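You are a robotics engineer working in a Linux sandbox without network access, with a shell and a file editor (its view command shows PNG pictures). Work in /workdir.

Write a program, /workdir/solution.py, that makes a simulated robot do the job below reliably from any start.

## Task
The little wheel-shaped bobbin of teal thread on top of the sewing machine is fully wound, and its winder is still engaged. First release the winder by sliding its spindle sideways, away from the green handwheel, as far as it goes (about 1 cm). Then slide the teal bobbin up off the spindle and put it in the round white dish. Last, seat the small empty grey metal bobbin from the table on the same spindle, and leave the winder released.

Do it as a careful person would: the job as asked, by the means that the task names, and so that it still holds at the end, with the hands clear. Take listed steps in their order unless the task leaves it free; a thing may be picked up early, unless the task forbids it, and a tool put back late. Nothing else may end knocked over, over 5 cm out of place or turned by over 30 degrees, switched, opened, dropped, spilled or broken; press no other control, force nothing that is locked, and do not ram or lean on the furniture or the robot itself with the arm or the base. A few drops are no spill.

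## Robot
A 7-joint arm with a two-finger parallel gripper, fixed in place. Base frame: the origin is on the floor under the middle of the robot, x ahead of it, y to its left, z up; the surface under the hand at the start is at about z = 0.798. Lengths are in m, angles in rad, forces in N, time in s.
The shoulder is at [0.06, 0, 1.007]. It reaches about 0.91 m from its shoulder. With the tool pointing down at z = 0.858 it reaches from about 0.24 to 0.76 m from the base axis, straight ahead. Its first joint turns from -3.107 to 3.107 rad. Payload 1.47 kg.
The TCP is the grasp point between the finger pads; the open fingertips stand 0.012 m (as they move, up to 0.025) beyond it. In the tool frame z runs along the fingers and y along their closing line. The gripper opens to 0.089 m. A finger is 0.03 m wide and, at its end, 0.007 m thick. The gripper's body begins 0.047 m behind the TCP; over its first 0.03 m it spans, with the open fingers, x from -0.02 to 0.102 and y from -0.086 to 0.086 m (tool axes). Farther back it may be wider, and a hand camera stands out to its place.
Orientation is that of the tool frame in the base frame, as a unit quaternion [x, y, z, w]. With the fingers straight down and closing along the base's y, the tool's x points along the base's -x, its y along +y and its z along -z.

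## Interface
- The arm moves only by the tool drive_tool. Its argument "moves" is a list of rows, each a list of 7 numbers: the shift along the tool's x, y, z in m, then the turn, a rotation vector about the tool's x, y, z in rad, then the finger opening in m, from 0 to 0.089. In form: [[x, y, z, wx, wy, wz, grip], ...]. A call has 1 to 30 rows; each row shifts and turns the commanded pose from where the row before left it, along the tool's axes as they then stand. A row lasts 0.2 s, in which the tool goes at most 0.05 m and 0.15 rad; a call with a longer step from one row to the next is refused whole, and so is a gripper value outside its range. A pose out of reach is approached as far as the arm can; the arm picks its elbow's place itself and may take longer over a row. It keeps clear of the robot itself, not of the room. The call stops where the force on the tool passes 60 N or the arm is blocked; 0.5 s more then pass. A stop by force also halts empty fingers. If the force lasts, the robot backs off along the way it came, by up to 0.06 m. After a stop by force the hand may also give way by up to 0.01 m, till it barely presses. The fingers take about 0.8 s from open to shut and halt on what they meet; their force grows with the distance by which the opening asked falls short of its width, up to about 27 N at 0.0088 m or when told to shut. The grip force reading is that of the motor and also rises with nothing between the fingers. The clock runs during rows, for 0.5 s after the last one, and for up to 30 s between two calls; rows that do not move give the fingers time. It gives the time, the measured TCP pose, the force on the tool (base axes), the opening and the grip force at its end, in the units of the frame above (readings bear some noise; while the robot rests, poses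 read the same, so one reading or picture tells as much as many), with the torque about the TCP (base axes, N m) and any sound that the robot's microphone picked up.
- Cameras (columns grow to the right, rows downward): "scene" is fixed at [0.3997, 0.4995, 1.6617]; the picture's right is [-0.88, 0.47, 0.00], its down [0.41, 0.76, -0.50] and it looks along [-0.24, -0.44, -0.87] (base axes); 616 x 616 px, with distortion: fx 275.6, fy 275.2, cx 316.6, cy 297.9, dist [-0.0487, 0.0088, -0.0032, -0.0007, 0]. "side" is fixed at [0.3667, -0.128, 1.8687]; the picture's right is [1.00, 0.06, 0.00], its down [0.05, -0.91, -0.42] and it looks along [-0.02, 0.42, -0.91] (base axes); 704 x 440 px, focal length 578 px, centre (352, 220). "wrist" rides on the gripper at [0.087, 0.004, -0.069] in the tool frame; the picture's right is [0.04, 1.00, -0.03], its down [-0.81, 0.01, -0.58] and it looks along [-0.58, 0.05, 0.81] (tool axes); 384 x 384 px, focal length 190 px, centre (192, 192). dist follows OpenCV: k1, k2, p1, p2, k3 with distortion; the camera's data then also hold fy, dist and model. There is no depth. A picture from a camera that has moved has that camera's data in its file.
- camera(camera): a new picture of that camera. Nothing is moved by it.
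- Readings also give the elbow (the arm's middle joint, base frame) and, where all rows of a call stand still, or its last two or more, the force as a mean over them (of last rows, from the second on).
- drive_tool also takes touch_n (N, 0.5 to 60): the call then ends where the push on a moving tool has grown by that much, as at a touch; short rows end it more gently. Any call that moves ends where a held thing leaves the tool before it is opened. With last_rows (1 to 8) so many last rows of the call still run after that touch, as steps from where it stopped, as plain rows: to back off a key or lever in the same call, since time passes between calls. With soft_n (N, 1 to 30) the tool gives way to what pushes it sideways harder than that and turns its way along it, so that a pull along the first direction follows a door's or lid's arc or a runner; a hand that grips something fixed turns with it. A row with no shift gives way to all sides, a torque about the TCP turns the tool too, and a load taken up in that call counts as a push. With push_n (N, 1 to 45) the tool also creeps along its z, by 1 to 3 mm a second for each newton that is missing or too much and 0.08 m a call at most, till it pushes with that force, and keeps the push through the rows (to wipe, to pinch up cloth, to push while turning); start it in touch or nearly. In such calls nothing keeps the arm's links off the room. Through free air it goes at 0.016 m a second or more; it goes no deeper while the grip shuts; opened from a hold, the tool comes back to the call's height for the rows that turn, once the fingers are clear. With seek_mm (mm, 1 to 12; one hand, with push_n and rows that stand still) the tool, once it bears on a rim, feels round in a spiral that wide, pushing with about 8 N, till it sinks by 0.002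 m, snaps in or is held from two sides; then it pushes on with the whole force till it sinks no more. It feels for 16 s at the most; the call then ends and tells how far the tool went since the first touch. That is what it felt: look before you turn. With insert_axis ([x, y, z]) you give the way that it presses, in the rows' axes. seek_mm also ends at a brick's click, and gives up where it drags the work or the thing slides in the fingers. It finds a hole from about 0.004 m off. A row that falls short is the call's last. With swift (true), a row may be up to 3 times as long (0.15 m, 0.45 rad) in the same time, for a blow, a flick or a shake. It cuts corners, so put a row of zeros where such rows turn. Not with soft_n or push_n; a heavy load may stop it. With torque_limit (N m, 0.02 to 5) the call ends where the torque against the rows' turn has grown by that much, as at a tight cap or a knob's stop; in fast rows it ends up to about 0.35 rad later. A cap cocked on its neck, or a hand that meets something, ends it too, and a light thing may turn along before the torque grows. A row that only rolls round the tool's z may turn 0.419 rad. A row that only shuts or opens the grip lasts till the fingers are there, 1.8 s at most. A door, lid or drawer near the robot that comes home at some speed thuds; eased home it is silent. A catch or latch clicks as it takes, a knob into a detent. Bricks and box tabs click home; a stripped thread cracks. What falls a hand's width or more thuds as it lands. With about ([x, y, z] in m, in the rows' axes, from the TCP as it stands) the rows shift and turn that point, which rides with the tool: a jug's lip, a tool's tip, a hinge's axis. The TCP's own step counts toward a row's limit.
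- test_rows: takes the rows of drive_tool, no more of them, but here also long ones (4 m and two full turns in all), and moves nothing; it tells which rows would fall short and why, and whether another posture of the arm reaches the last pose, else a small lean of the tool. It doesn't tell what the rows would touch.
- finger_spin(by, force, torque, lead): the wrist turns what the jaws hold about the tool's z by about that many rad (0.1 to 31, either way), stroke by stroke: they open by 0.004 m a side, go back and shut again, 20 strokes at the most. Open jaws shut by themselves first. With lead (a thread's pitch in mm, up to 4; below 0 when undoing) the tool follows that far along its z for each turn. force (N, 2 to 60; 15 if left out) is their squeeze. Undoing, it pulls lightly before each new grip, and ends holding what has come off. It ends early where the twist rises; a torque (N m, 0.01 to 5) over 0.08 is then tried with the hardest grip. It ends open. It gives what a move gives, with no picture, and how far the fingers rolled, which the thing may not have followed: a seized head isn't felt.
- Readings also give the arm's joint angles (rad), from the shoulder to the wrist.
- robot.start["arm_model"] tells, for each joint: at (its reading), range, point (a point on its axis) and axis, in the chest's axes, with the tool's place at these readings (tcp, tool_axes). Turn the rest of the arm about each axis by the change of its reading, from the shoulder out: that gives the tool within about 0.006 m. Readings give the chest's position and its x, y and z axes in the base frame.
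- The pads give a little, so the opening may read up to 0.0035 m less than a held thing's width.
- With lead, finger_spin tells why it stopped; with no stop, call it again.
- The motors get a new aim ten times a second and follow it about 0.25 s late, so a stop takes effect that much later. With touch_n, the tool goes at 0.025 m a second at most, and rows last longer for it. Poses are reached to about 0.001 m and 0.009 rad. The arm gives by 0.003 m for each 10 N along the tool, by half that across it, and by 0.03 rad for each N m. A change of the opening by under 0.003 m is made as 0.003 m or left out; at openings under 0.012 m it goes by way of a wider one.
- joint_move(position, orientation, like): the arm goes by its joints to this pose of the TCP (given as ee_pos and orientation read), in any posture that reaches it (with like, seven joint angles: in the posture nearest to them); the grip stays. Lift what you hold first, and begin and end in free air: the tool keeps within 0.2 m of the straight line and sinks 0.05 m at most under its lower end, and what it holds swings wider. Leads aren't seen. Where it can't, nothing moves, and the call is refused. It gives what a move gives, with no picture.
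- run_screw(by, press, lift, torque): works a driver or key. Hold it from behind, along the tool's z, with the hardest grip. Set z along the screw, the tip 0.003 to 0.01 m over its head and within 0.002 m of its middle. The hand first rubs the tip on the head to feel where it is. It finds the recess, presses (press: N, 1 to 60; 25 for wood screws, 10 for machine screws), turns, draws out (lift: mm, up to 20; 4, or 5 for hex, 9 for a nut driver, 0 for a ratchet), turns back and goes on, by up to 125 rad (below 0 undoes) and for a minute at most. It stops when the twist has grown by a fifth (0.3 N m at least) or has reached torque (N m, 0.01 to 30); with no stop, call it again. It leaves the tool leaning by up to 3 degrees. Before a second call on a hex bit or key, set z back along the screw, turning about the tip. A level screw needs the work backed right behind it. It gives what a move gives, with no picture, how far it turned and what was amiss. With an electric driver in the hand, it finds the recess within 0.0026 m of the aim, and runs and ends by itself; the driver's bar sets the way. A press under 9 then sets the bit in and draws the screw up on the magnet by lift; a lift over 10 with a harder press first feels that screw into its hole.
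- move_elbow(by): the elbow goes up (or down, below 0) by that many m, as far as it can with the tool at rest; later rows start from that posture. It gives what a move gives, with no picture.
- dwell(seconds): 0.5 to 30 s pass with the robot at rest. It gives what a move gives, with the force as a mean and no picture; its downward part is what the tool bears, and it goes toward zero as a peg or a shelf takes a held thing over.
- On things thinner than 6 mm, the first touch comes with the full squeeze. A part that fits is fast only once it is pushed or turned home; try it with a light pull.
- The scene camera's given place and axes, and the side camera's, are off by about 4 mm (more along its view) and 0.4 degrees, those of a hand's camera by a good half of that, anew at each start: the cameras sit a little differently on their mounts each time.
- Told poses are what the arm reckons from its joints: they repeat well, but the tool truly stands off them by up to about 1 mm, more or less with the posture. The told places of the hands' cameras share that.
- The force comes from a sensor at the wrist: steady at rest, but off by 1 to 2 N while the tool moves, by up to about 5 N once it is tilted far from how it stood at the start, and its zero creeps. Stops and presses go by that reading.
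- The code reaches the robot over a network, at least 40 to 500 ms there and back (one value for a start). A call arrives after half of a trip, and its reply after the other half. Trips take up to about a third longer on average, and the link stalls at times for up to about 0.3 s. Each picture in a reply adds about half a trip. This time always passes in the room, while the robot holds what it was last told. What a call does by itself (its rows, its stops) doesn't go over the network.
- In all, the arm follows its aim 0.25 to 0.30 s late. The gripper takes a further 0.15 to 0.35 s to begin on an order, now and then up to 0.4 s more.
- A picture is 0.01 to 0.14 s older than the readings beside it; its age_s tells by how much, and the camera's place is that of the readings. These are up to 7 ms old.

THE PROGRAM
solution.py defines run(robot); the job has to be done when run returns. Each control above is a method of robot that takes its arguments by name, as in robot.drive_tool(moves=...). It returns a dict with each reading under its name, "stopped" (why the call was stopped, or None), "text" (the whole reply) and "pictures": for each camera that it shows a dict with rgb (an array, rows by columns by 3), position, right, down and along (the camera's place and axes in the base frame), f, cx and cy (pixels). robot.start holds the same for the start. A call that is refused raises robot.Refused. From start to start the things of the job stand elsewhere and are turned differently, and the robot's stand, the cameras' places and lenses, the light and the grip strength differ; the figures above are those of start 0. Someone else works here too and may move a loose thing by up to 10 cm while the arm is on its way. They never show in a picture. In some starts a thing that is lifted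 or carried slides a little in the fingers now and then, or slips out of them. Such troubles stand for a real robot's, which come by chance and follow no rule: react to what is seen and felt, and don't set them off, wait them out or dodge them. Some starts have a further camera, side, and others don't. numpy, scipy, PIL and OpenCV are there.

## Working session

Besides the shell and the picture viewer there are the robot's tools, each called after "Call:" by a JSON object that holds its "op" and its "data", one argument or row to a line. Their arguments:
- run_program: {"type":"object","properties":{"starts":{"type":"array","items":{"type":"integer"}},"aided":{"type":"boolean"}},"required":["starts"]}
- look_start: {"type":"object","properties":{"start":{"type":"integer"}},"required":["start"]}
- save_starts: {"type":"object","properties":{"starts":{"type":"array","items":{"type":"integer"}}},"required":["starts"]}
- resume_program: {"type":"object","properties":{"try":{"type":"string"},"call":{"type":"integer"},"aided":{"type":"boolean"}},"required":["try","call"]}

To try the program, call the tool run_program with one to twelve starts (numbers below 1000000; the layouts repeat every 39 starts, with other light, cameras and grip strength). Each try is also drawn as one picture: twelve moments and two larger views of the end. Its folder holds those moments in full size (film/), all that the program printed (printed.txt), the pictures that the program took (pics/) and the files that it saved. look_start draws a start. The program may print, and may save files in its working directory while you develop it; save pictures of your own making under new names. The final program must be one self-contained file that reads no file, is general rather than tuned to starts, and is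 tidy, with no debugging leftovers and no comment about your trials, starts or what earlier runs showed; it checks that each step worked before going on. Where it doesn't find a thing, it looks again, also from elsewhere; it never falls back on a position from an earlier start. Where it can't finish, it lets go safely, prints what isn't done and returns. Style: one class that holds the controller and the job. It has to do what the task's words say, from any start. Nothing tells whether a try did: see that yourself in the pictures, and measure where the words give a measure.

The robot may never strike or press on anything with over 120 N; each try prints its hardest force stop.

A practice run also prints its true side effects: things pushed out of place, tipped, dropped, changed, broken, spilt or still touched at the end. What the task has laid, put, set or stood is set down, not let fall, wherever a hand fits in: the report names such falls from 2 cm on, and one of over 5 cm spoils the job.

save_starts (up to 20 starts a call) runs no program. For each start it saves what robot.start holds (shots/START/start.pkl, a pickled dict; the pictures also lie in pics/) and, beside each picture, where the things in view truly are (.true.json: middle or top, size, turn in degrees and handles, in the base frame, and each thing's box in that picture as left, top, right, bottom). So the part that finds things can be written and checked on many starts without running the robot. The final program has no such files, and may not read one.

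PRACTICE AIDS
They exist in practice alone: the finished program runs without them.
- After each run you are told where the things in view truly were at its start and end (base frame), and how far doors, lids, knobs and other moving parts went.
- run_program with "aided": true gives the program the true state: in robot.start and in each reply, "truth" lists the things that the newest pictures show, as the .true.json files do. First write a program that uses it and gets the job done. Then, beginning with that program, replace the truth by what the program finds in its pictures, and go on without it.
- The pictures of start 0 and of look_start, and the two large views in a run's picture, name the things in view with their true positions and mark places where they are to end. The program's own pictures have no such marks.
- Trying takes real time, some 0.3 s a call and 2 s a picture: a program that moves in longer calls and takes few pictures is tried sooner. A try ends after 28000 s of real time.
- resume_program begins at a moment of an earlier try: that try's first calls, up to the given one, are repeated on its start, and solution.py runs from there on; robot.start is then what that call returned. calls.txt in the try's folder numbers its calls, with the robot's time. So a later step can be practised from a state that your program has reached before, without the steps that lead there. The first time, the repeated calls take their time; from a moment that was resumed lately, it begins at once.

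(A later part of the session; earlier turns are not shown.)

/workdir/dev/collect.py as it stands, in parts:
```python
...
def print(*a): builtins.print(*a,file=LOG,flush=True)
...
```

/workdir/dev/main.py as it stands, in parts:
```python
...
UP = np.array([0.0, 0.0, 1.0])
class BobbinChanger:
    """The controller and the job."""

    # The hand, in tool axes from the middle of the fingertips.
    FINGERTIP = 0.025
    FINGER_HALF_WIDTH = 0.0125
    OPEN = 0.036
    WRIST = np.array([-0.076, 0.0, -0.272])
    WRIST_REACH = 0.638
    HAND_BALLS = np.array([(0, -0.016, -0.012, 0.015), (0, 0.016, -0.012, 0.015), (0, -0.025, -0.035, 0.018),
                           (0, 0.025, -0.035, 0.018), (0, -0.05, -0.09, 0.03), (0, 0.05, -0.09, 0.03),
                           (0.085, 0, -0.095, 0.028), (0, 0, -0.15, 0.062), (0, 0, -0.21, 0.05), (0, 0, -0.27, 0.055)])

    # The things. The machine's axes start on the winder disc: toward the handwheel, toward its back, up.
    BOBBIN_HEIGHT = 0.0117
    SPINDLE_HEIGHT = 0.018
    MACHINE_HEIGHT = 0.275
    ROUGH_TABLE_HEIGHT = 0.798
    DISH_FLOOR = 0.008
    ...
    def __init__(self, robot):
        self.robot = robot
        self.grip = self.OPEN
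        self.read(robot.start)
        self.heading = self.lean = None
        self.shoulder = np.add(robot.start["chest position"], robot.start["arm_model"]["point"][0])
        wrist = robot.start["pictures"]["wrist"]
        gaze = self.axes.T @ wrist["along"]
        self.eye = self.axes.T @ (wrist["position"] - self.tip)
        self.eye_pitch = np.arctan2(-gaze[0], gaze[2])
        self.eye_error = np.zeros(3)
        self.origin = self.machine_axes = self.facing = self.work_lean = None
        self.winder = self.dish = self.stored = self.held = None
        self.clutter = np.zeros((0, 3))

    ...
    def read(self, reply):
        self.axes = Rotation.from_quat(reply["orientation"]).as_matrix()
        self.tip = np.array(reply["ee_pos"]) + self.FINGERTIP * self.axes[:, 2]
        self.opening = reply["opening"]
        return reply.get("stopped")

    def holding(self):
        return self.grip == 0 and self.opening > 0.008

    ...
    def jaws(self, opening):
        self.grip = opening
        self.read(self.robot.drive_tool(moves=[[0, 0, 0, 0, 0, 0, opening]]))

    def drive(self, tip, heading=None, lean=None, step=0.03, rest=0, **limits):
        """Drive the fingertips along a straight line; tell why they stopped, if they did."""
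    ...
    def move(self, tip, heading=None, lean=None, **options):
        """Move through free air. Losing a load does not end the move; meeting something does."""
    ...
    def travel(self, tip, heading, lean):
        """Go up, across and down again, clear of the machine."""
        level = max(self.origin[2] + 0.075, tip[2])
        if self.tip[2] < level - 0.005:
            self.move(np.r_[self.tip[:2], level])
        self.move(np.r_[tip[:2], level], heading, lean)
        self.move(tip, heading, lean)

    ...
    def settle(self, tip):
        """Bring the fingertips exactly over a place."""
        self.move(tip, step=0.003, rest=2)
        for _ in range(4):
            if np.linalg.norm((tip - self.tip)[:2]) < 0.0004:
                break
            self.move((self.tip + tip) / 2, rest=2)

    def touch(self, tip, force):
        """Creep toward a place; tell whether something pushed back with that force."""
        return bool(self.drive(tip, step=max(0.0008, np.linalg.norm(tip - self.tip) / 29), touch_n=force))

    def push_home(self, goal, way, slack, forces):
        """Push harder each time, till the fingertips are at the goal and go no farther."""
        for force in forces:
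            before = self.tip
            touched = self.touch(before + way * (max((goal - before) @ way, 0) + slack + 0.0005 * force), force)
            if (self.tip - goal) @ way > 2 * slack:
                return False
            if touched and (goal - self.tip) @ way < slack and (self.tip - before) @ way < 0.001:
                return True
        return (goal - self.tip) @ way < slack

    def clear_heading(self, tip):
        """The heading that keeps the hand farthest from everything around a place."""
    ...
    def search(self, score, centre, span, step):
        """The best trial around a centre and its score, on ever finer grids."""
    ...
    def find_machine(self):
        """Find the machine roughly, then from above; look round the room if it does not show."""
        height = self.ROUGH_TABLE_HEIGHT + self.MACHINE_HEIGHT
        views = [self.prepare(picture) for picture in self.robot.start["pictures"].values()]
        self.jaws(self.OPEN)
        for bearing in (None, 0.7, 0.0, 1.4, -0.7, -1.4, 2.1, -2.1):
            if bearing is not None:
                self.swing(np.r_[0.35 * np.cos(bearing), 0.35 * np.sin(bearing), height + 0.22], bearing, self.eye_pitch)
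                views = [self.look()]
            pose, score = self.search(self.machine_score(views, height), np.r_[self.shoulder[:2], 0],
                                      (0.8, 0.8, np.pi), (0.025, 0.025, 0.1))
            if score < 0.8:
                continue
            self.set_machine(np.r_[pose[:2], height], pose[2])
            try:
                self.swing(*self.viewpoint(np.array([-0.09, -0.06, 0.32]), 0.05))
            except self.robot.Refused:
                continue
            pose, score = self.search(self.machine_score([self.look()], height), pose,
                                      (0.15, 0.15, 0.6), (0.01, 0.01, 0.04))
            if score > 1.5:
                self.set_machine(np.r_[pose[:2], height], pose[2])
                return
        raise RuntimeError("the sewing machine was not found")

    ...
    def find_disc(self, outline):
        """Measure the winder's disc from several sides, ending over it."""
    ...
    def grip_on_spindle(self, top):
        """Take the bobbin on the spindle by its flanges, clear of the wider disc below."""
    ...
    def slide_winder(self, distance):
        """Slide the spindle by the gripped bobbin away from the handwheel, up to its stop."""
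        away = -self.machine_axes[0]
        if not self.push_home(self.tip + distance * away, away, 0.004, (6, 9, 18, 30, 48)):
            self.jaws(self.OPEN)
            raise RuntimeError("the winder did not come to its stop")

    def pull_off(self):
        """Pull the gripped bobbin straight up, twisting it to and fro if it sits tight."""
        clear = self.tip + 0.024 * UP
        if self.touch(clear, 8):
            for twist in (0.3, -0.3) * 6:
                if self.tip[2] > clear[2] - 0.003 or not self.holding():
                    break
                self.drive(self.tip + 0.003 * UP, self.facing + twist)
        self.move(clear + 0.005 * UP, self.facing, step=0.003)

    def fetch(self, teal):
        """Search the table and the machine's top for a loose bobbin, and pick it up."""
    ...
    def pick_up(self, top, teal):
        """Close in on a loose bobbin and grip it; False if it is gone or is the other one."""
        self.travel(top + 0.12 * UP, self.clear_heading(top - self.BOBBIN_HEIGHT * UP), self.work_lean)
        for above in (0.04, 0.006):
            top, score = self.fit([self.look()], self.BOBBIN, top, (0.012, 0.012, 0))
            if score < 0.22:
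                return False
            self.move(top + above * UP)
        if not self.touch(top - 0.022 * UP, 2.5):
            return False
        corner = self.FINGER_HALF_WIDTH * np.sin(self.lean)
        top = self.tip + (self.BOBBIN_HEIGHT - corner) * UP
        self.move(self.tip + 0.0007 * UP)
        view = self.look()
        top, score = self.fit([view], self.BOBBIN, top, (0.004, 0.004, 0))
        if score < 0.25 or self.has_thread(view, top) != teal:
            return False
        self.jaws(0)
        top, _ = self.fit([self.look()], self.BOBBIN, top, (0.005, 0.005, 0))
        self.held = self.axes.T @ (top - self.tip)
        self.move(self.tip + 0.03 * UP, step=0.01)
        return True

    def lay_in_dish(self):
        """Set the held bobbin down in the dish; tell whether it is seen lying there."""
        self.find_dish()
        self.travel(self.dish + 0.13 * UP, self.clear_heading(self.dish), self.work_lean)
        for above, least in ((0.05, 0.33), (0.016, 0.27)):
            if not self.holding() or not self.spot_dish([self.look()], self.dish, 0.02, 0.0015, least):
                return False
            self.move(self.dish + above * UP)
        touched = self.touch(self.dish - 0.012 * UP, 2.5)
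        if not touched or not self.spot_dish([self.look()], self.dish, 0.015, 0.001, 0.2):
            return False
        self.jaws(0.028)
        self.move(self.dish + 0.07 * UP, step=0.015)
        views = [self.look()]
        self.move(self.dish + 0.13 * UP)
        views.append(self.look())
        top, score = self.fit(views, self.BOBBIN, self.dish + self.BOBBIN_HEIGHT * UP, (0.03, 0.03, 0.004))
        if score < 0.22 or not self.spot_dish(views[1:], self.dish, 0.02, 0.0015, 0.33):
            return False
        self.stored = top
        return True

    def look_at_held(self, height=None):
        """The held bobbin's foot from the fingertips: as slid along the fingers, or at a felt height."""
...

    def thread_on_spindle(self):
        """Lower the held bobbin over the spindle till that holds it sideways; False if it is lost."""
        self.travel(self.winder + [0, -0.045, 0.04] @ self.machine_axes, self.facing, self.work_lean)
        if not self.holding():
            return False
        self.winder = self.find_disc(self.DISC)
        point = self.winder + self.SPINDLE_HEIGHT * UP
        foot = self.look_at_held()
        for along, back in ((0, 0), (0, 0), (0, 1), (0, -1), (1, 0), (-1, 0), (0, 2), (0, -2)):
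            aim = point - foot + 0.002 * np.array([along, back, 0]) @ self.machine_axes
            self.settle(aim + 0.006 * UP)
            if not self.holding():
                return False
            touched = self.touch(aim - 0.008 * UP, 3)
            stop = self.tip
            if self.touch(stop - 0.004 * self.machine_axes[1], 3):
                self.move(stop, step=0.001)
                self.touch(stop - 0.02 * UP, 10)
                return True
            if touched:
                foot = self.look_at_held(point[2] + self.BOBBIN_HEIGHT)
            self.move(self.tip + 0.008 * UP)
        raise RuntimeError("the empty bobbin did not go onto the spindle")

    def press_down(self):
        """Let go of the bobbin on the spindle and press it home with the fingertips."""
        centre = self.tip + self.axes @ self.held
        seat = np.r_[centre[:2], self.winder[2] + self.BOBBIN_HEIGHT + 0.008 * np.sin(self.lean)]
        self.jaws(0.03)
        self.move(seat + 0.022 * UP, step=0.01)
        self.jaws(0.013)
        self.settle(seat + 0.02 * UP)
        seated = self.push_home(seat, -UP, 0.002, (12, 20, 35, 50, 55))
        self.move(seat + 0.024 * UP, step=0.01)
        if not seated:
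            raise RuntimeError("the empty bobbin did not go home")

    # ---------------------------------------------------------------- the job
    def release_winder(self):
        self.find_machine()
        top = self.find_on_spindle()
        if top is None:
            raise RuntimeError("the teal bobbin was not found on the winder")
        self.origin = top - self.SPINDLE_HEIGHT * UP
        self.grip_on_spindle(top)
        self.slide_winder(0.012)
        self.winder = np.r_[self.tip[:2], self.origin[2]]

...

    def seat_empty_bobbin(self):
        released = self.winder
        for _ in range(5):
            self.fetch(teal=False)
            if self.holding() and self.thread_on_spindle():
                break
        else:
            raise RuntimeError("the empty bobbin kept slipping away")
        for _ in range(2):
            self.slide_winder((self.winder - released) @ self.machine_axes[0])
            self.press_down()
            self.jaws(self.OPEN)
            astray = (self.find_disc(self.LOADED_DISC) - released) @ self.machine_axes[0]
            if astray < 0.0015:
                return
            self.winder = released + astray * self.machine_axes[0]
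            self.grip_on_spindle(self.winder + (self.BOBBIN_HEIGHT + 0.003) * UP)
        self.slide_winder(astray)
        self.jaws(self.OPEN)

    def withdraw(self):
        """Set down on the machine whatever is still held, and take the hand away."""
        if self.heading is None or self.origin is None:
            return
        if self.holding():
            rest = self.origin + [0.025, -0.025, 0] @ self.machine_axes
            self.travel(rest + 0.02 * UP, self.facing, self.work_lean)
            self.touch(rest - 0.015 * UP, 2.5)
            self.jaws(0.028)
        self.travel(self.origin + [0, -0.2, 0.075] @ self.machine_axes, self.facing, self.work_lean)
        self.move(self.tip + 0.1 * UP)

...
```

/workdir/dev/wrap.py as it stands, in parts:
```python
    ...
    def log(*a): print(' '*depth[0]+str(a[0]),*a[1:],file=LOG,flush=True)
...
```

```bash
cd /workdir/runs; cut -c1-150 013_start14/log.txt | grep -v "drive t=.*[0-9]  $\|^ *PIC"; echo; sed -n '/>thread_on/,$p' 013_start22/log.txt | cut -c1-150
```

```text
>release_winder
 >find_machine
  jaws 0.036 0.036 [0.0, -0.1, 0.1]
  <search ['find_machine'] [ 476.9  394.4 -688.9] SCORE 1.79
  >set_machine [ 476.9  394.4 1073. ] -0.6889
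  <set_machine  None
  >swing m[-89.3 -96.4 195. ] 0.8819 0.4872
  <swing  None
  <search ['find_machine'] [ 462.4  390.  -711.1] SCORE 2.12
  >set_machine m[-6.6 -8.5  0. ] -0.7111
  <set_machine  None
 <find_machine  None
 >find_on_spindle
  jaws 0.036 0.036 [-0.5, 0.7, -0.4]
  <search ['find_on_spindle'] m[-1.8 -0.9 11.6] SCORE 0.57
  <search ['find_on_spindle'] m[-1.4  0.5 17.8] SCORE 0.52
  >calibrate .
   <search ['calibrate'] [ 0.4 -0.7  0.7] SCORE 4.46
  <calibrate  None
  <search ['find_on_spindle'] m[-0.7  0.3 19.1] SCORE 0.50
  <has_thread ['find_on_spindle'] True
 <find_on_spindle  m[-0.7  0.3 19.1]
 >grip_on_spindle m[-0.7  0.3 19.1]
  drive t=25 m[-1.   0.6  8.3] err [-0.4  0.3  0.7] F [-0.4, 0.0, -0.1] op 0.036 3 
  jaws 0 0.0212 [0.0, -0.4, 0.6]
 <grip_on_spindle  None
 >slide_winder 0.012
  >push_home m[-12.8   0.4   8.5] [-757.6  652.7   -0. ] 0.004 .
   drive t=32 m[-12.2   0.5   8.6] err [7.6 0.1 0.1] F [1.0, -0.6, -0.2] op 0.0212 6 STOP
   drive t=34 m[-12.2   0.4   8.4] err [ 9.2 -0.1 -0.2] F [1.3, -1.4, -0.3] op 0.0209 9 STOP
  <push_home  True
 <slide_winder  None
<release_winder  None
>store_teal_bobbin
 >pull_off
  drive t=41 m[-12.6   0.6  32.7] err [-0.5  0.2  0.3] F [0.0, 0.1, -0.4] op 0.0209 8 
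 <pull_off  None
 >find_disc .
  <search ['find_disc'] m[-12.6  -0.6   0. ] SCORE 0.49
 <find_disc  m[-12.6  -0.6   0. ]
 >lay_in_dish
  >find_dish
   >survey -0.05 -0.22 0.16
   <survey  .
   >spot_dish . m[ -48.4 -220.2 -267. ] 0.22 0.003 0.36
    <search ['spot_dish'] m[ -96.2 -229.4 -267.     4.3] SCORE 0.60
   <spot_dish  True
  <find_dish  None
  heading 0.00 168
  >spot_dish . m[ -96.2 -229.4 -267. ] 0.02 0.0015 0.33
   <search ['spot_dish'] m[ -94.6 -229.4 -267.     4.5] SCORE 0.55
  <spot_dish  True
  >spot_dish . m[ -94.6 -229.4 -267. ] 0.02 0.0015 0.27
   <search ['spot_dish'] m[ -94.2 -228.2 -267.     4. ] SCORE 0.54
  <spot_dish  True
  drive t=64 m[ -94.2 -227.9 -266.7] err [ 0.1  0.2 12.3] F [0.0, 0.0, -0.2] op 0.02 2.5 STOP
  >spot_dish . m[ -94.2 -228.2 -267. ] 0.015 0.001 0.2
   <search ['spot_dish'] m[ -93.3 -230.6 -267.     4.1] SCORE 0.50
  <spot_dish  True
  jaws 0.028 0.0281 [0.0, 0.1, -0.2]
  <search ['lay_in_dish'] m[ -93.8 -227.2 -254. ] SCORE 0.60
  >spot_dish . m[ -93.3 -230.6 -267. ] 0.02 0.0015 0.33
   <search ['spot_dish'] m[ -94.6 -229.3 -267.     4.3] SCORE 0.56
  <spot_dish  True
 <lay_in_dish  True
<store_teal_bobbin  None
>seat_empty_bobbin
 >fetch
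  >survey 0.08 -0.22 0.04
  <survey  .
  <search ['fetch'] m[ 173.7 -142.1 -263.3] SCORE 0.51
  >pick_up m[ 173.7 -142.1 -263.3] False
   heading 0.00 168
   <search ['pick_up'] m[ 173.1 -142.2 -263.3] SCORE 0.50
   <search ['pick_up'] m[ 173.3 -142.3 -263.3] SCORE 0.50
   drive t=92 m[ 173.3 -141.8 -274.3] err [ 0.   0.5 11. ] F [-0.6, 0.3, 0.7] op 0.036 2.5 STOP
   <search ['pick_up'] m[ 173.4 -142.3 -262.6] SCORE 0.52
   <has_thread ['pick_up'] False
   jaws 0 0.02 [-0.5, 0.1, 0.1]
   <search ['pick_up'] m[ 172.8 -141.8 -262.6] SCORE 0.51
  <pick_up  True held [  0.1  -0.6 -10.9]
 <fetch  None
 >thread_on_spindle
  >find_disc .
   <search ['find_disc'] m[-12.7  -0.9  -1.1] SCORE 0.49
  <find_disc  m[-12.7  -0.9  -1.1]
  >look_at_held
   <search ['look_at_held'] [  0.1  -0.2 -11.2] SCORE 0.66
  <look_at_held  [-0.1  0.2 -0.5] held [  0.1  -0.2 -11.2]
  drive t=112 m[-12.1  -1.   10.2] err [ 0.4 -0.   0.8] F [0.0, 0.2, 2.7] op 0.02 3 
  drive t=114 m[-12.1  -1.   10.2] err [-0.  4.  0.] F [0.3, 0.3, 0.7] op 0.02 3 STOP
  drive t=120 m[-11.7  -0.7   1. ] err [ 0.3  0.3 10.8] F [-0.1, 0.4, 1.4] op 0.02 10 STOP
 <thread_on_spindle  True
 >slide_winder -2.332e-05
  >push_home m[-11.7  -0.7   1. ] [-757.6  652.7   -0. ] 0.004 .
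   drive t=122 m[-12.1  -0.9   1. ] err [ 6.6 -0.2  0. ] F [0.9, -0.3, 0.2] op 0.02 6 STOP
  <push_home  True
 <slide_winder  None
 >press_down
  jaws 0.03 0.0301 [-0.2, 0.3, 0.0]
  jaws 0.013 0.0131 [-0.4, 0.1, -0.1]
  >push_home m[-12.3  -0.9  10.6] [   -0.    -0. -1000.] 0.002 .
   drive t=138 m[-12.2  -0.6  11.7] err [-0.2  0.1  9.1] F [-0.7, -0.2, 10.3] op 0.0131 12 
   drive t=142 m[-12.   -0.6  11.4] err [ 0.2  0.1 12.8] F [-2.8, -2.7, 28.0] op 0.014 20 
   drive t=149 m[-11.7  -0.4  10.8] err [ 0.3  0.2 19.7] F [-3.9, -3.6, 52.3] op 0.0187 35 
   TEXT stopped in row 8: the force on the tool passed its limit at 61 N (the readings are from after the stop); the commanded pose is now the measure
   drive t=151 m[-12.   -0.1  11.6] err [-0.3  0.3 28. ] F [-1.3, -0.9, 2.1] op 0.0085 50 STOP
  <push_home  True
 <press_down  None
 jaws 0.036 0.0356 [-0.5, 0.2, -0.1]
 >find_disc .
  <search ['find_disc'] m[-11.3   0.6   0.9] SCORE 0.48
 <find_disc  m[-11.3   0.6   0.9]
<seat_empty_bobbin  None
>withdraw
<withdraw  None
END t 162.0 cpu 6 lean 0.0

 >thread_on_spindle
  drive t=114 m[ 145.3 -192.8   74.3] err [-0.9  0.9 -0.8] F [-0.3, 0.2, -0.5] op 0.0203  
  drive t=117 m[-11.9 -44.6  74.7] err [-0.3  0.4 -0.4] F [0.1, -0.5, -0.1] op 0.0203  
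  drive t=118 m[-11.5 -45.5  41.6] err [ 0.1 -0.4  1.5] F [0.0, -0.2, 0.1] op 0.0203  
  >find_disc .
   drive t=119 m[-11.7 -45.   31.6] err [-0.1  0.  -0.5] F [0.2, -0.2, -0.2] op 0.0203  
   PIC 20 ('b', 'm[ -81.6 -217.2 -262. ]', 0) ('e', 'm[-12.6 -44.1  34. ]', 0) 0.0
   drive t=121 m[ 24.3 -19.9  31.6] err [ 0.9  0.2 -0.5] F [0.2, -0.2, -0.2] op 0.0203  
   PIC 21 ('b', 'm[ -81.6 -217.2 -262. ]', 0) ('e', 'm[ 23.6 -18.9  34. ]', 0) 0.0
   drive t=123 m[-11.6  -0.1  36. ] err [-0.  -0.  -0.1] F [-0.1, -0.2, -0.6] op 0.0203  
   PIC 22 ('b', 'm[ -81.6 -217.2 -262. ]', 0) ('e', 'm[-13.   1.  39.]', 0) 0.0
   <search ['find_disc'] m[-11.9  -0.3   0.3] SCORE 0.48
  <find_disc  m[-11.9  -0.3   0.3]
  >look_at_held
   PIC 23 ('b', 'm[ -81.6 -217.2 -262. ]', 0) ('e', 'm[-12.   1.  39.]', 0) 0.0
   <search ['look_at_held'] [ 1.9 -1.  -8.4] SCORE 0.37
  <look_at_held  [-1.   0.1 -3.1] held [ 1.9 -1.  -8.4]
  drive t=126 m[-11.1  -0.5  27.8] err [-0.3 -0.1  0.3] F [0.1, 0.0, -0.1] op 0.0203  
  drive t=130 m[-11.5  -1.2  17.9] err [-0.6 -0.8  4.5] F [-0.2, -0.1, -0.3] op 0.0203 3 STOP
  drive t=132 m[-11.8  -1.7  17.4] err [-0.3  3.5 -0.5] F [-0.1, 0.3, -0.1] op 0.0203 3 STOP
  drive t=132 m[-10.6  -1.5  18.7] err [ 0.8 -0.3  0.7] F [-0.5, 0.0, 0.5] op 0.0203  
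  drive t=139 m[-11.4  -1.    2.8] err [0.1 0.2 4.9] F [-1.2, -3.1, 6.5] op 0.0203 10 
 <thread_on_spindle  True
 >slide_winder -0.0002393
  >push_home m[-11.1  -1.    2.8] [-996.8  -79.9   -0. ] 0.004 .
   drive t=141 m[-11.5  -1.1   2.9] err [ 6.8 -0.1  0.1] F [-0.3, 0.3, 1.0] op 0.0203 6 STOP
  <push_home  True
 <slide_winder  None
 >press_down
  jaws 0.03 0.0296 [0.0, -0.3, 0.0]
  drive t=144 m[-12.5  -0.8  34.8] err [ 0.1  0.1 -0.8] F [-0.4, 0.0, -0.4] op 0.0296  
  jaws 0.013 0.0123 [-0.2, -0.3, -0.3]
  drive t=148 m[-12.6  -0.9  34.4] err [-0.  -0.   0.8] F [0.0, -0.2, 0.1] op 0.0123  
  >push_home m[-12.6  -0.9  13.6] [   -0.    -0. -1000.] 0.002 .
   drive t=154 m[-12.7  -1.3  11.6] err [-0.1 -0.4  6. ] F [0.3, -0.3, 6.3] op 0.0123 12 
   drive t=158 m[-12.3  -1.1  11.3] err [ 0.4  0.2 11.6] F [0.8, -4.7, 17.7] op 0.0131 20 
   drive t=164 m[-11.9  -1.3  11.2] err [ 0.4 -0.2 19.4] F [2.2, -2.9, 39.5] op 0.0108 35 
   TEXT stopped in row 24: the force on the tool passed its limit at 60 N (the readings are from after the stop); the commanded pose is now the measur
   drive t=170 m[-12.5  -1.2  12.2] err [-0.6  0.  28.1] F [0.6, -5.3, 3.6] op 0.008 50 STOP
  <push_home  True
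  drive t=171 m[-11.7   0.4  35. ] err [ 1.   1.3 -2.6] F [-0.5, 0.0, -0.4] op 0.0131  
 <press_down  None
 jaws 0.036 0.0359 [-0.2, -0.1, -0.2]
 >find_disc .
  drive t=174 m[-12.  -45.7  32.6] err [-0.2 -0.4  0.3] F [0.1, 0.0, -0.5] op 0.0359  
  PIC 24 ('b', 'm[ -81.6 -217.2 -262. ]', 0) ('e', 'm[-12.  -0.   5.]', 0) 0.0
  drive t=176 m[ 23.3 -19.6  32.4] err [0.1 0.7 0. ] F [-0.1, -0.1, 0.3] op 0.0359  
  PIC 25 ('b', 'm[ -81.6 -217.2 -262. ]', 0) ('e', 'm[-12.  -0.   5.]', 0) 0.0
  drive t=177 m[-11.9  -0.7  37.1] err [-0.  -0.5  0.8] F [-0.3, 0.0, -0.1] op 0.0359  
  PIC 26 ('b', 'm[ -81.6 -217.2 -262. ]', 0) ('e', 'm[-12.  -0.   5.]', 0) 0.0
  <search ['find_disc'] m[-11.3  -0.3  -0.4] SCORE 0.52
 <find_disc  m[-11.3  -0.3  -0.4]
<seat_empty_bobbin  None
>withdraw
 drive t=179 m[-11.7  -1.4  65.6] err [ 0.2 -0.6 -9.5] F [0.1, -0.4, 0.0] op 0.0359  
 drive t=182 m[  -0.8 -201.    75.4] err [-0.3 -0.6  0.3] F [-0.4, 0.0, 0.6] op 0.0359  
 drive t=183 m[  -0.6 -199.9   75.1] err [-0.1  0.4 -0. ] F [-0.3, -0.2, -0.1] op 0.0359  
 drive t=184 m[  -0.4 -199.9  174.6] err [ 0.2  0.1 -0.5] F [0.0, 0.2, -0.2] op 0.0359  
<withdraw  None
END t 184.5 cpu 6 lean 0.2
```

```bash
cd /workdir/dev; cat > ed.py <<'E'
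import re
def edit(pairs,f='main.py'):
    s=open(f).read()
    for a,b in pairs:
        assert s.count(a)==1,(s.count(a),a); s=s.replace(a,b)
    open(f,'w').write(s)
def method(name,text,f='main.py'):
    s=open(f).read(); m=re.search(r'    def %s\(.*?\n(?=\n    (def |@|# -)|\n\ndef )'%name,s,re.S); assert m,name
    open(f,'w').write(s[:m.start()]+text.strip('\n')+'\n'+s[m.end():])
E
python3 - <<'E'
from ed import *
method('push_home','''
    def push_home(self, goal, way, slack, forces):
        """Push harder each time, till the fingertips are at the goal and go no farther."""
        for force in forces:
            before = self.tip
            reach = max((goal - before) @ way, 0) + slack + self.ARM_GIVE * (force + 3)
            if not self.touch(before + reach * way, force):
                return False
            if (goal - self.tip) @ way < slack and (self.tip - before) @ way < 0.001:
                break
        return -2 * slack < (goal - self.tip) @ way < slack
''')
method('thread_on_spindle','''
    def thread_on_spindle(self):
        """Lower the held bobbin over the spindle; tell whether that now holds it sideways."""
        self.travel(self.winder + [0, -0.045, 0.04] @ self.machine_axes, self.facing, self.work_lean)
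        if not self.holding():
            return False
        self.winder = self.find_disc(self.DISC)
        point = self.winder + self.SPINDLE_HEIGHT * UP
        foot = self.look_at_held()
        for along, back in ((0, 0), (0, 0), (0, 1), (0, -1), (1, 0), (-1, 0)):
            if not self.holding() or foot[2] > 0.012:
                break
            aim = point - foot + 0.002 * np.array([along, back, 0]) @ self.machine_axes
            self.settle(aim + 0.006 * UP)
            self.touch(aim - 0.018 * UP, 3)
            stop = self.tip
            if self.touch(stop - 0.007 * self.machine_axes[1], 4) and self.holding():
                self.move(stop, step=0.001)
                self.touch(stop - 0.03 * UP, 10)
                return True
            foot = self.look_at_held(point[2] + self.BOBBIN_HEIGHT)
            self.move(self.tip + 0.008 * UP)
        return False
''')
method('press_down','''
    def press_down(self):
        """Let go of the bobbin on the spindle and press it home, a fingertip on each side of the spindle."""
        centre = self.tip + self.axes @ self.held
        seat = np.r_[centre[:2], self.winder[2] + self.BOBBIN_HEIGHT + 0.004 * np.sin(self.lean)]
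        self.jaws(0.03)
        self.move(seat + 0.022 * UP, step=0.01)
        self.jaws(0.0125)
        self.settle(seat + 0.02 * UP)
        if not self.push_home(seat, -UP, 0.0025, (10, 16, 30, 42, 52)):
            raise RuntimeError("the empty bobbin did not go home")
        self.move(self.tip + 0.0015 * UP)
''')
method('seat_empty_bobbin','''
    def seat_empty_bobbin(self):
        released = self.winder
        for _ in range(5):
            self.fetch(teal=False)
            if self.holding() and self.thread_on_spindle():
                break
            self.put_back()
        else:
            raise RuntimeError("the empty bobbin did not go onto the spindle")
        self.press_down()
        self.slide_winder(0.004 + (self.tip - released) @ self.machine_axes[0])
        self.move(self.tip + [0.002, 0, 0.02] @ self.machine_axes, step=0.005)
        self.jaws(self.OPEN)
        if (self.find_disc(self.LOADED_DISC) - released) @ self.machine_axes[0] > 0.003:
            raise RuntimeError("the winder did not stay released")
''')
method('withdraw','''
    def withdraw(self):
        """Set down whatever is still held, and take the hand away."""
        if self.heading is not None and self.origin is not None:
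            self.put_back()
            self.travel(self.origin + [0, -0.2, 0.075] @ self.machine_axes, self.facing, self.work_lean)
            self.move(self.tip + 0.1 * UP)
''')
edit([('''    def lay_in_dish(self):''','''    def put_back(self):
        """Set a held bobbin down on the last free place."""
        if self.holding():
            self.travel(self.free_place + 0.02 * UP, self.clear_heading(self.free_place), self.work_lean)
            self.touch(self.free_place - 0.012 * UP, 2.5)
            self.jaws(0.028)

    def lay_in_dish(self):'''),
('    WRIST_REACH = 0.638\n','    WRIST_REACH = 0.638\n    ARM_GIVE = 0.001\n'),
('self.stored = self.held = None','self.stored = self.held = self.free_place = None'),
('''        self.held = self.axes.T @ (top - self.tip)
        self.move(self.tip + 0.03''','''        self.held = self.axes.T @ (top - self.tip)
        self.free_place = top - self.BOBBIN_HEIGHT * UP
        self.move(self.tip + 0.03'''),
('''        self.grip_on_spindle(top)
        self.slide_winder(0.012)''','''        self.free_place = self.origin + [0.025, -0.025, -0.003] @ self.machine_axes
        self.grip_on_spindle(top)
        self.slide_winder(0.012)'''),
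('Slide the spindle by the gripped bobbin away','Slide the spindle away'),
('''            self.jaws(self.OPEN)
            raise RuntimeError("the winder did not come''','''            self.jaws(0.03)
            raise RuntimeError("the winder did not come'''),
('(0.3, -0.3) * 6','(0.3, -0.3) * 7'),('self.drive(self.tip + 0.003 * UP, self.facing + twist)','self.drive(self.tip + 0.004 * UP, self.facing + twist)'),
])
E
cat > sumlog.py <<'E'
import sys,re,glob
for f in sorted(glob.glob(f'/workdir/runs/{sys.argv[1]}_start*/log.txt'),key=lambda f:int(f.split('start')[1].split('/')[0])):
    L=open(f).read().split('\n'); print('==',f.split('/')[3],[l for l in L if l.startswith('END')])
    o=[];last=None
    for l in L:
        m=re.search(r"<search \['(\w+)'\].*SCORE (\S+)",l)
        if m:
            if m[1]!=last: o.append(m[1].replace('find_','').replace('spot_','')[:6]+':')
            o.append(m[2].lstrip('0')); last=m[1]
    print('  ',' '.join(o))
    print('  ',' '.join(l.split()[1] for l in L if 'heading' in l),'| touch',' '.join('%s@%s%s'%(m[2],m[1].split()[-1],'' if m[3] else '!') for m in (re.search(r'm\[(.*?)\] err.* op \S+ (\S+) (STOP)?$',l) for l in L) if m),'|',[l.split('held')[-1] for l in L if ' held ' in l],[l.strip() for l in L if 'PIC' in l][-1][6:])
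    for l in L:
        if 'TEXT' in l or re.search(r'<(?!has_thread)\w+ +False|<find_on_spindle +None',l): print('   !!',l.strip()[:200])
E
cat main.py wrap.py > ../solution.py; cd ..; python3 -c "import solution"
```

```text
(no output)
```

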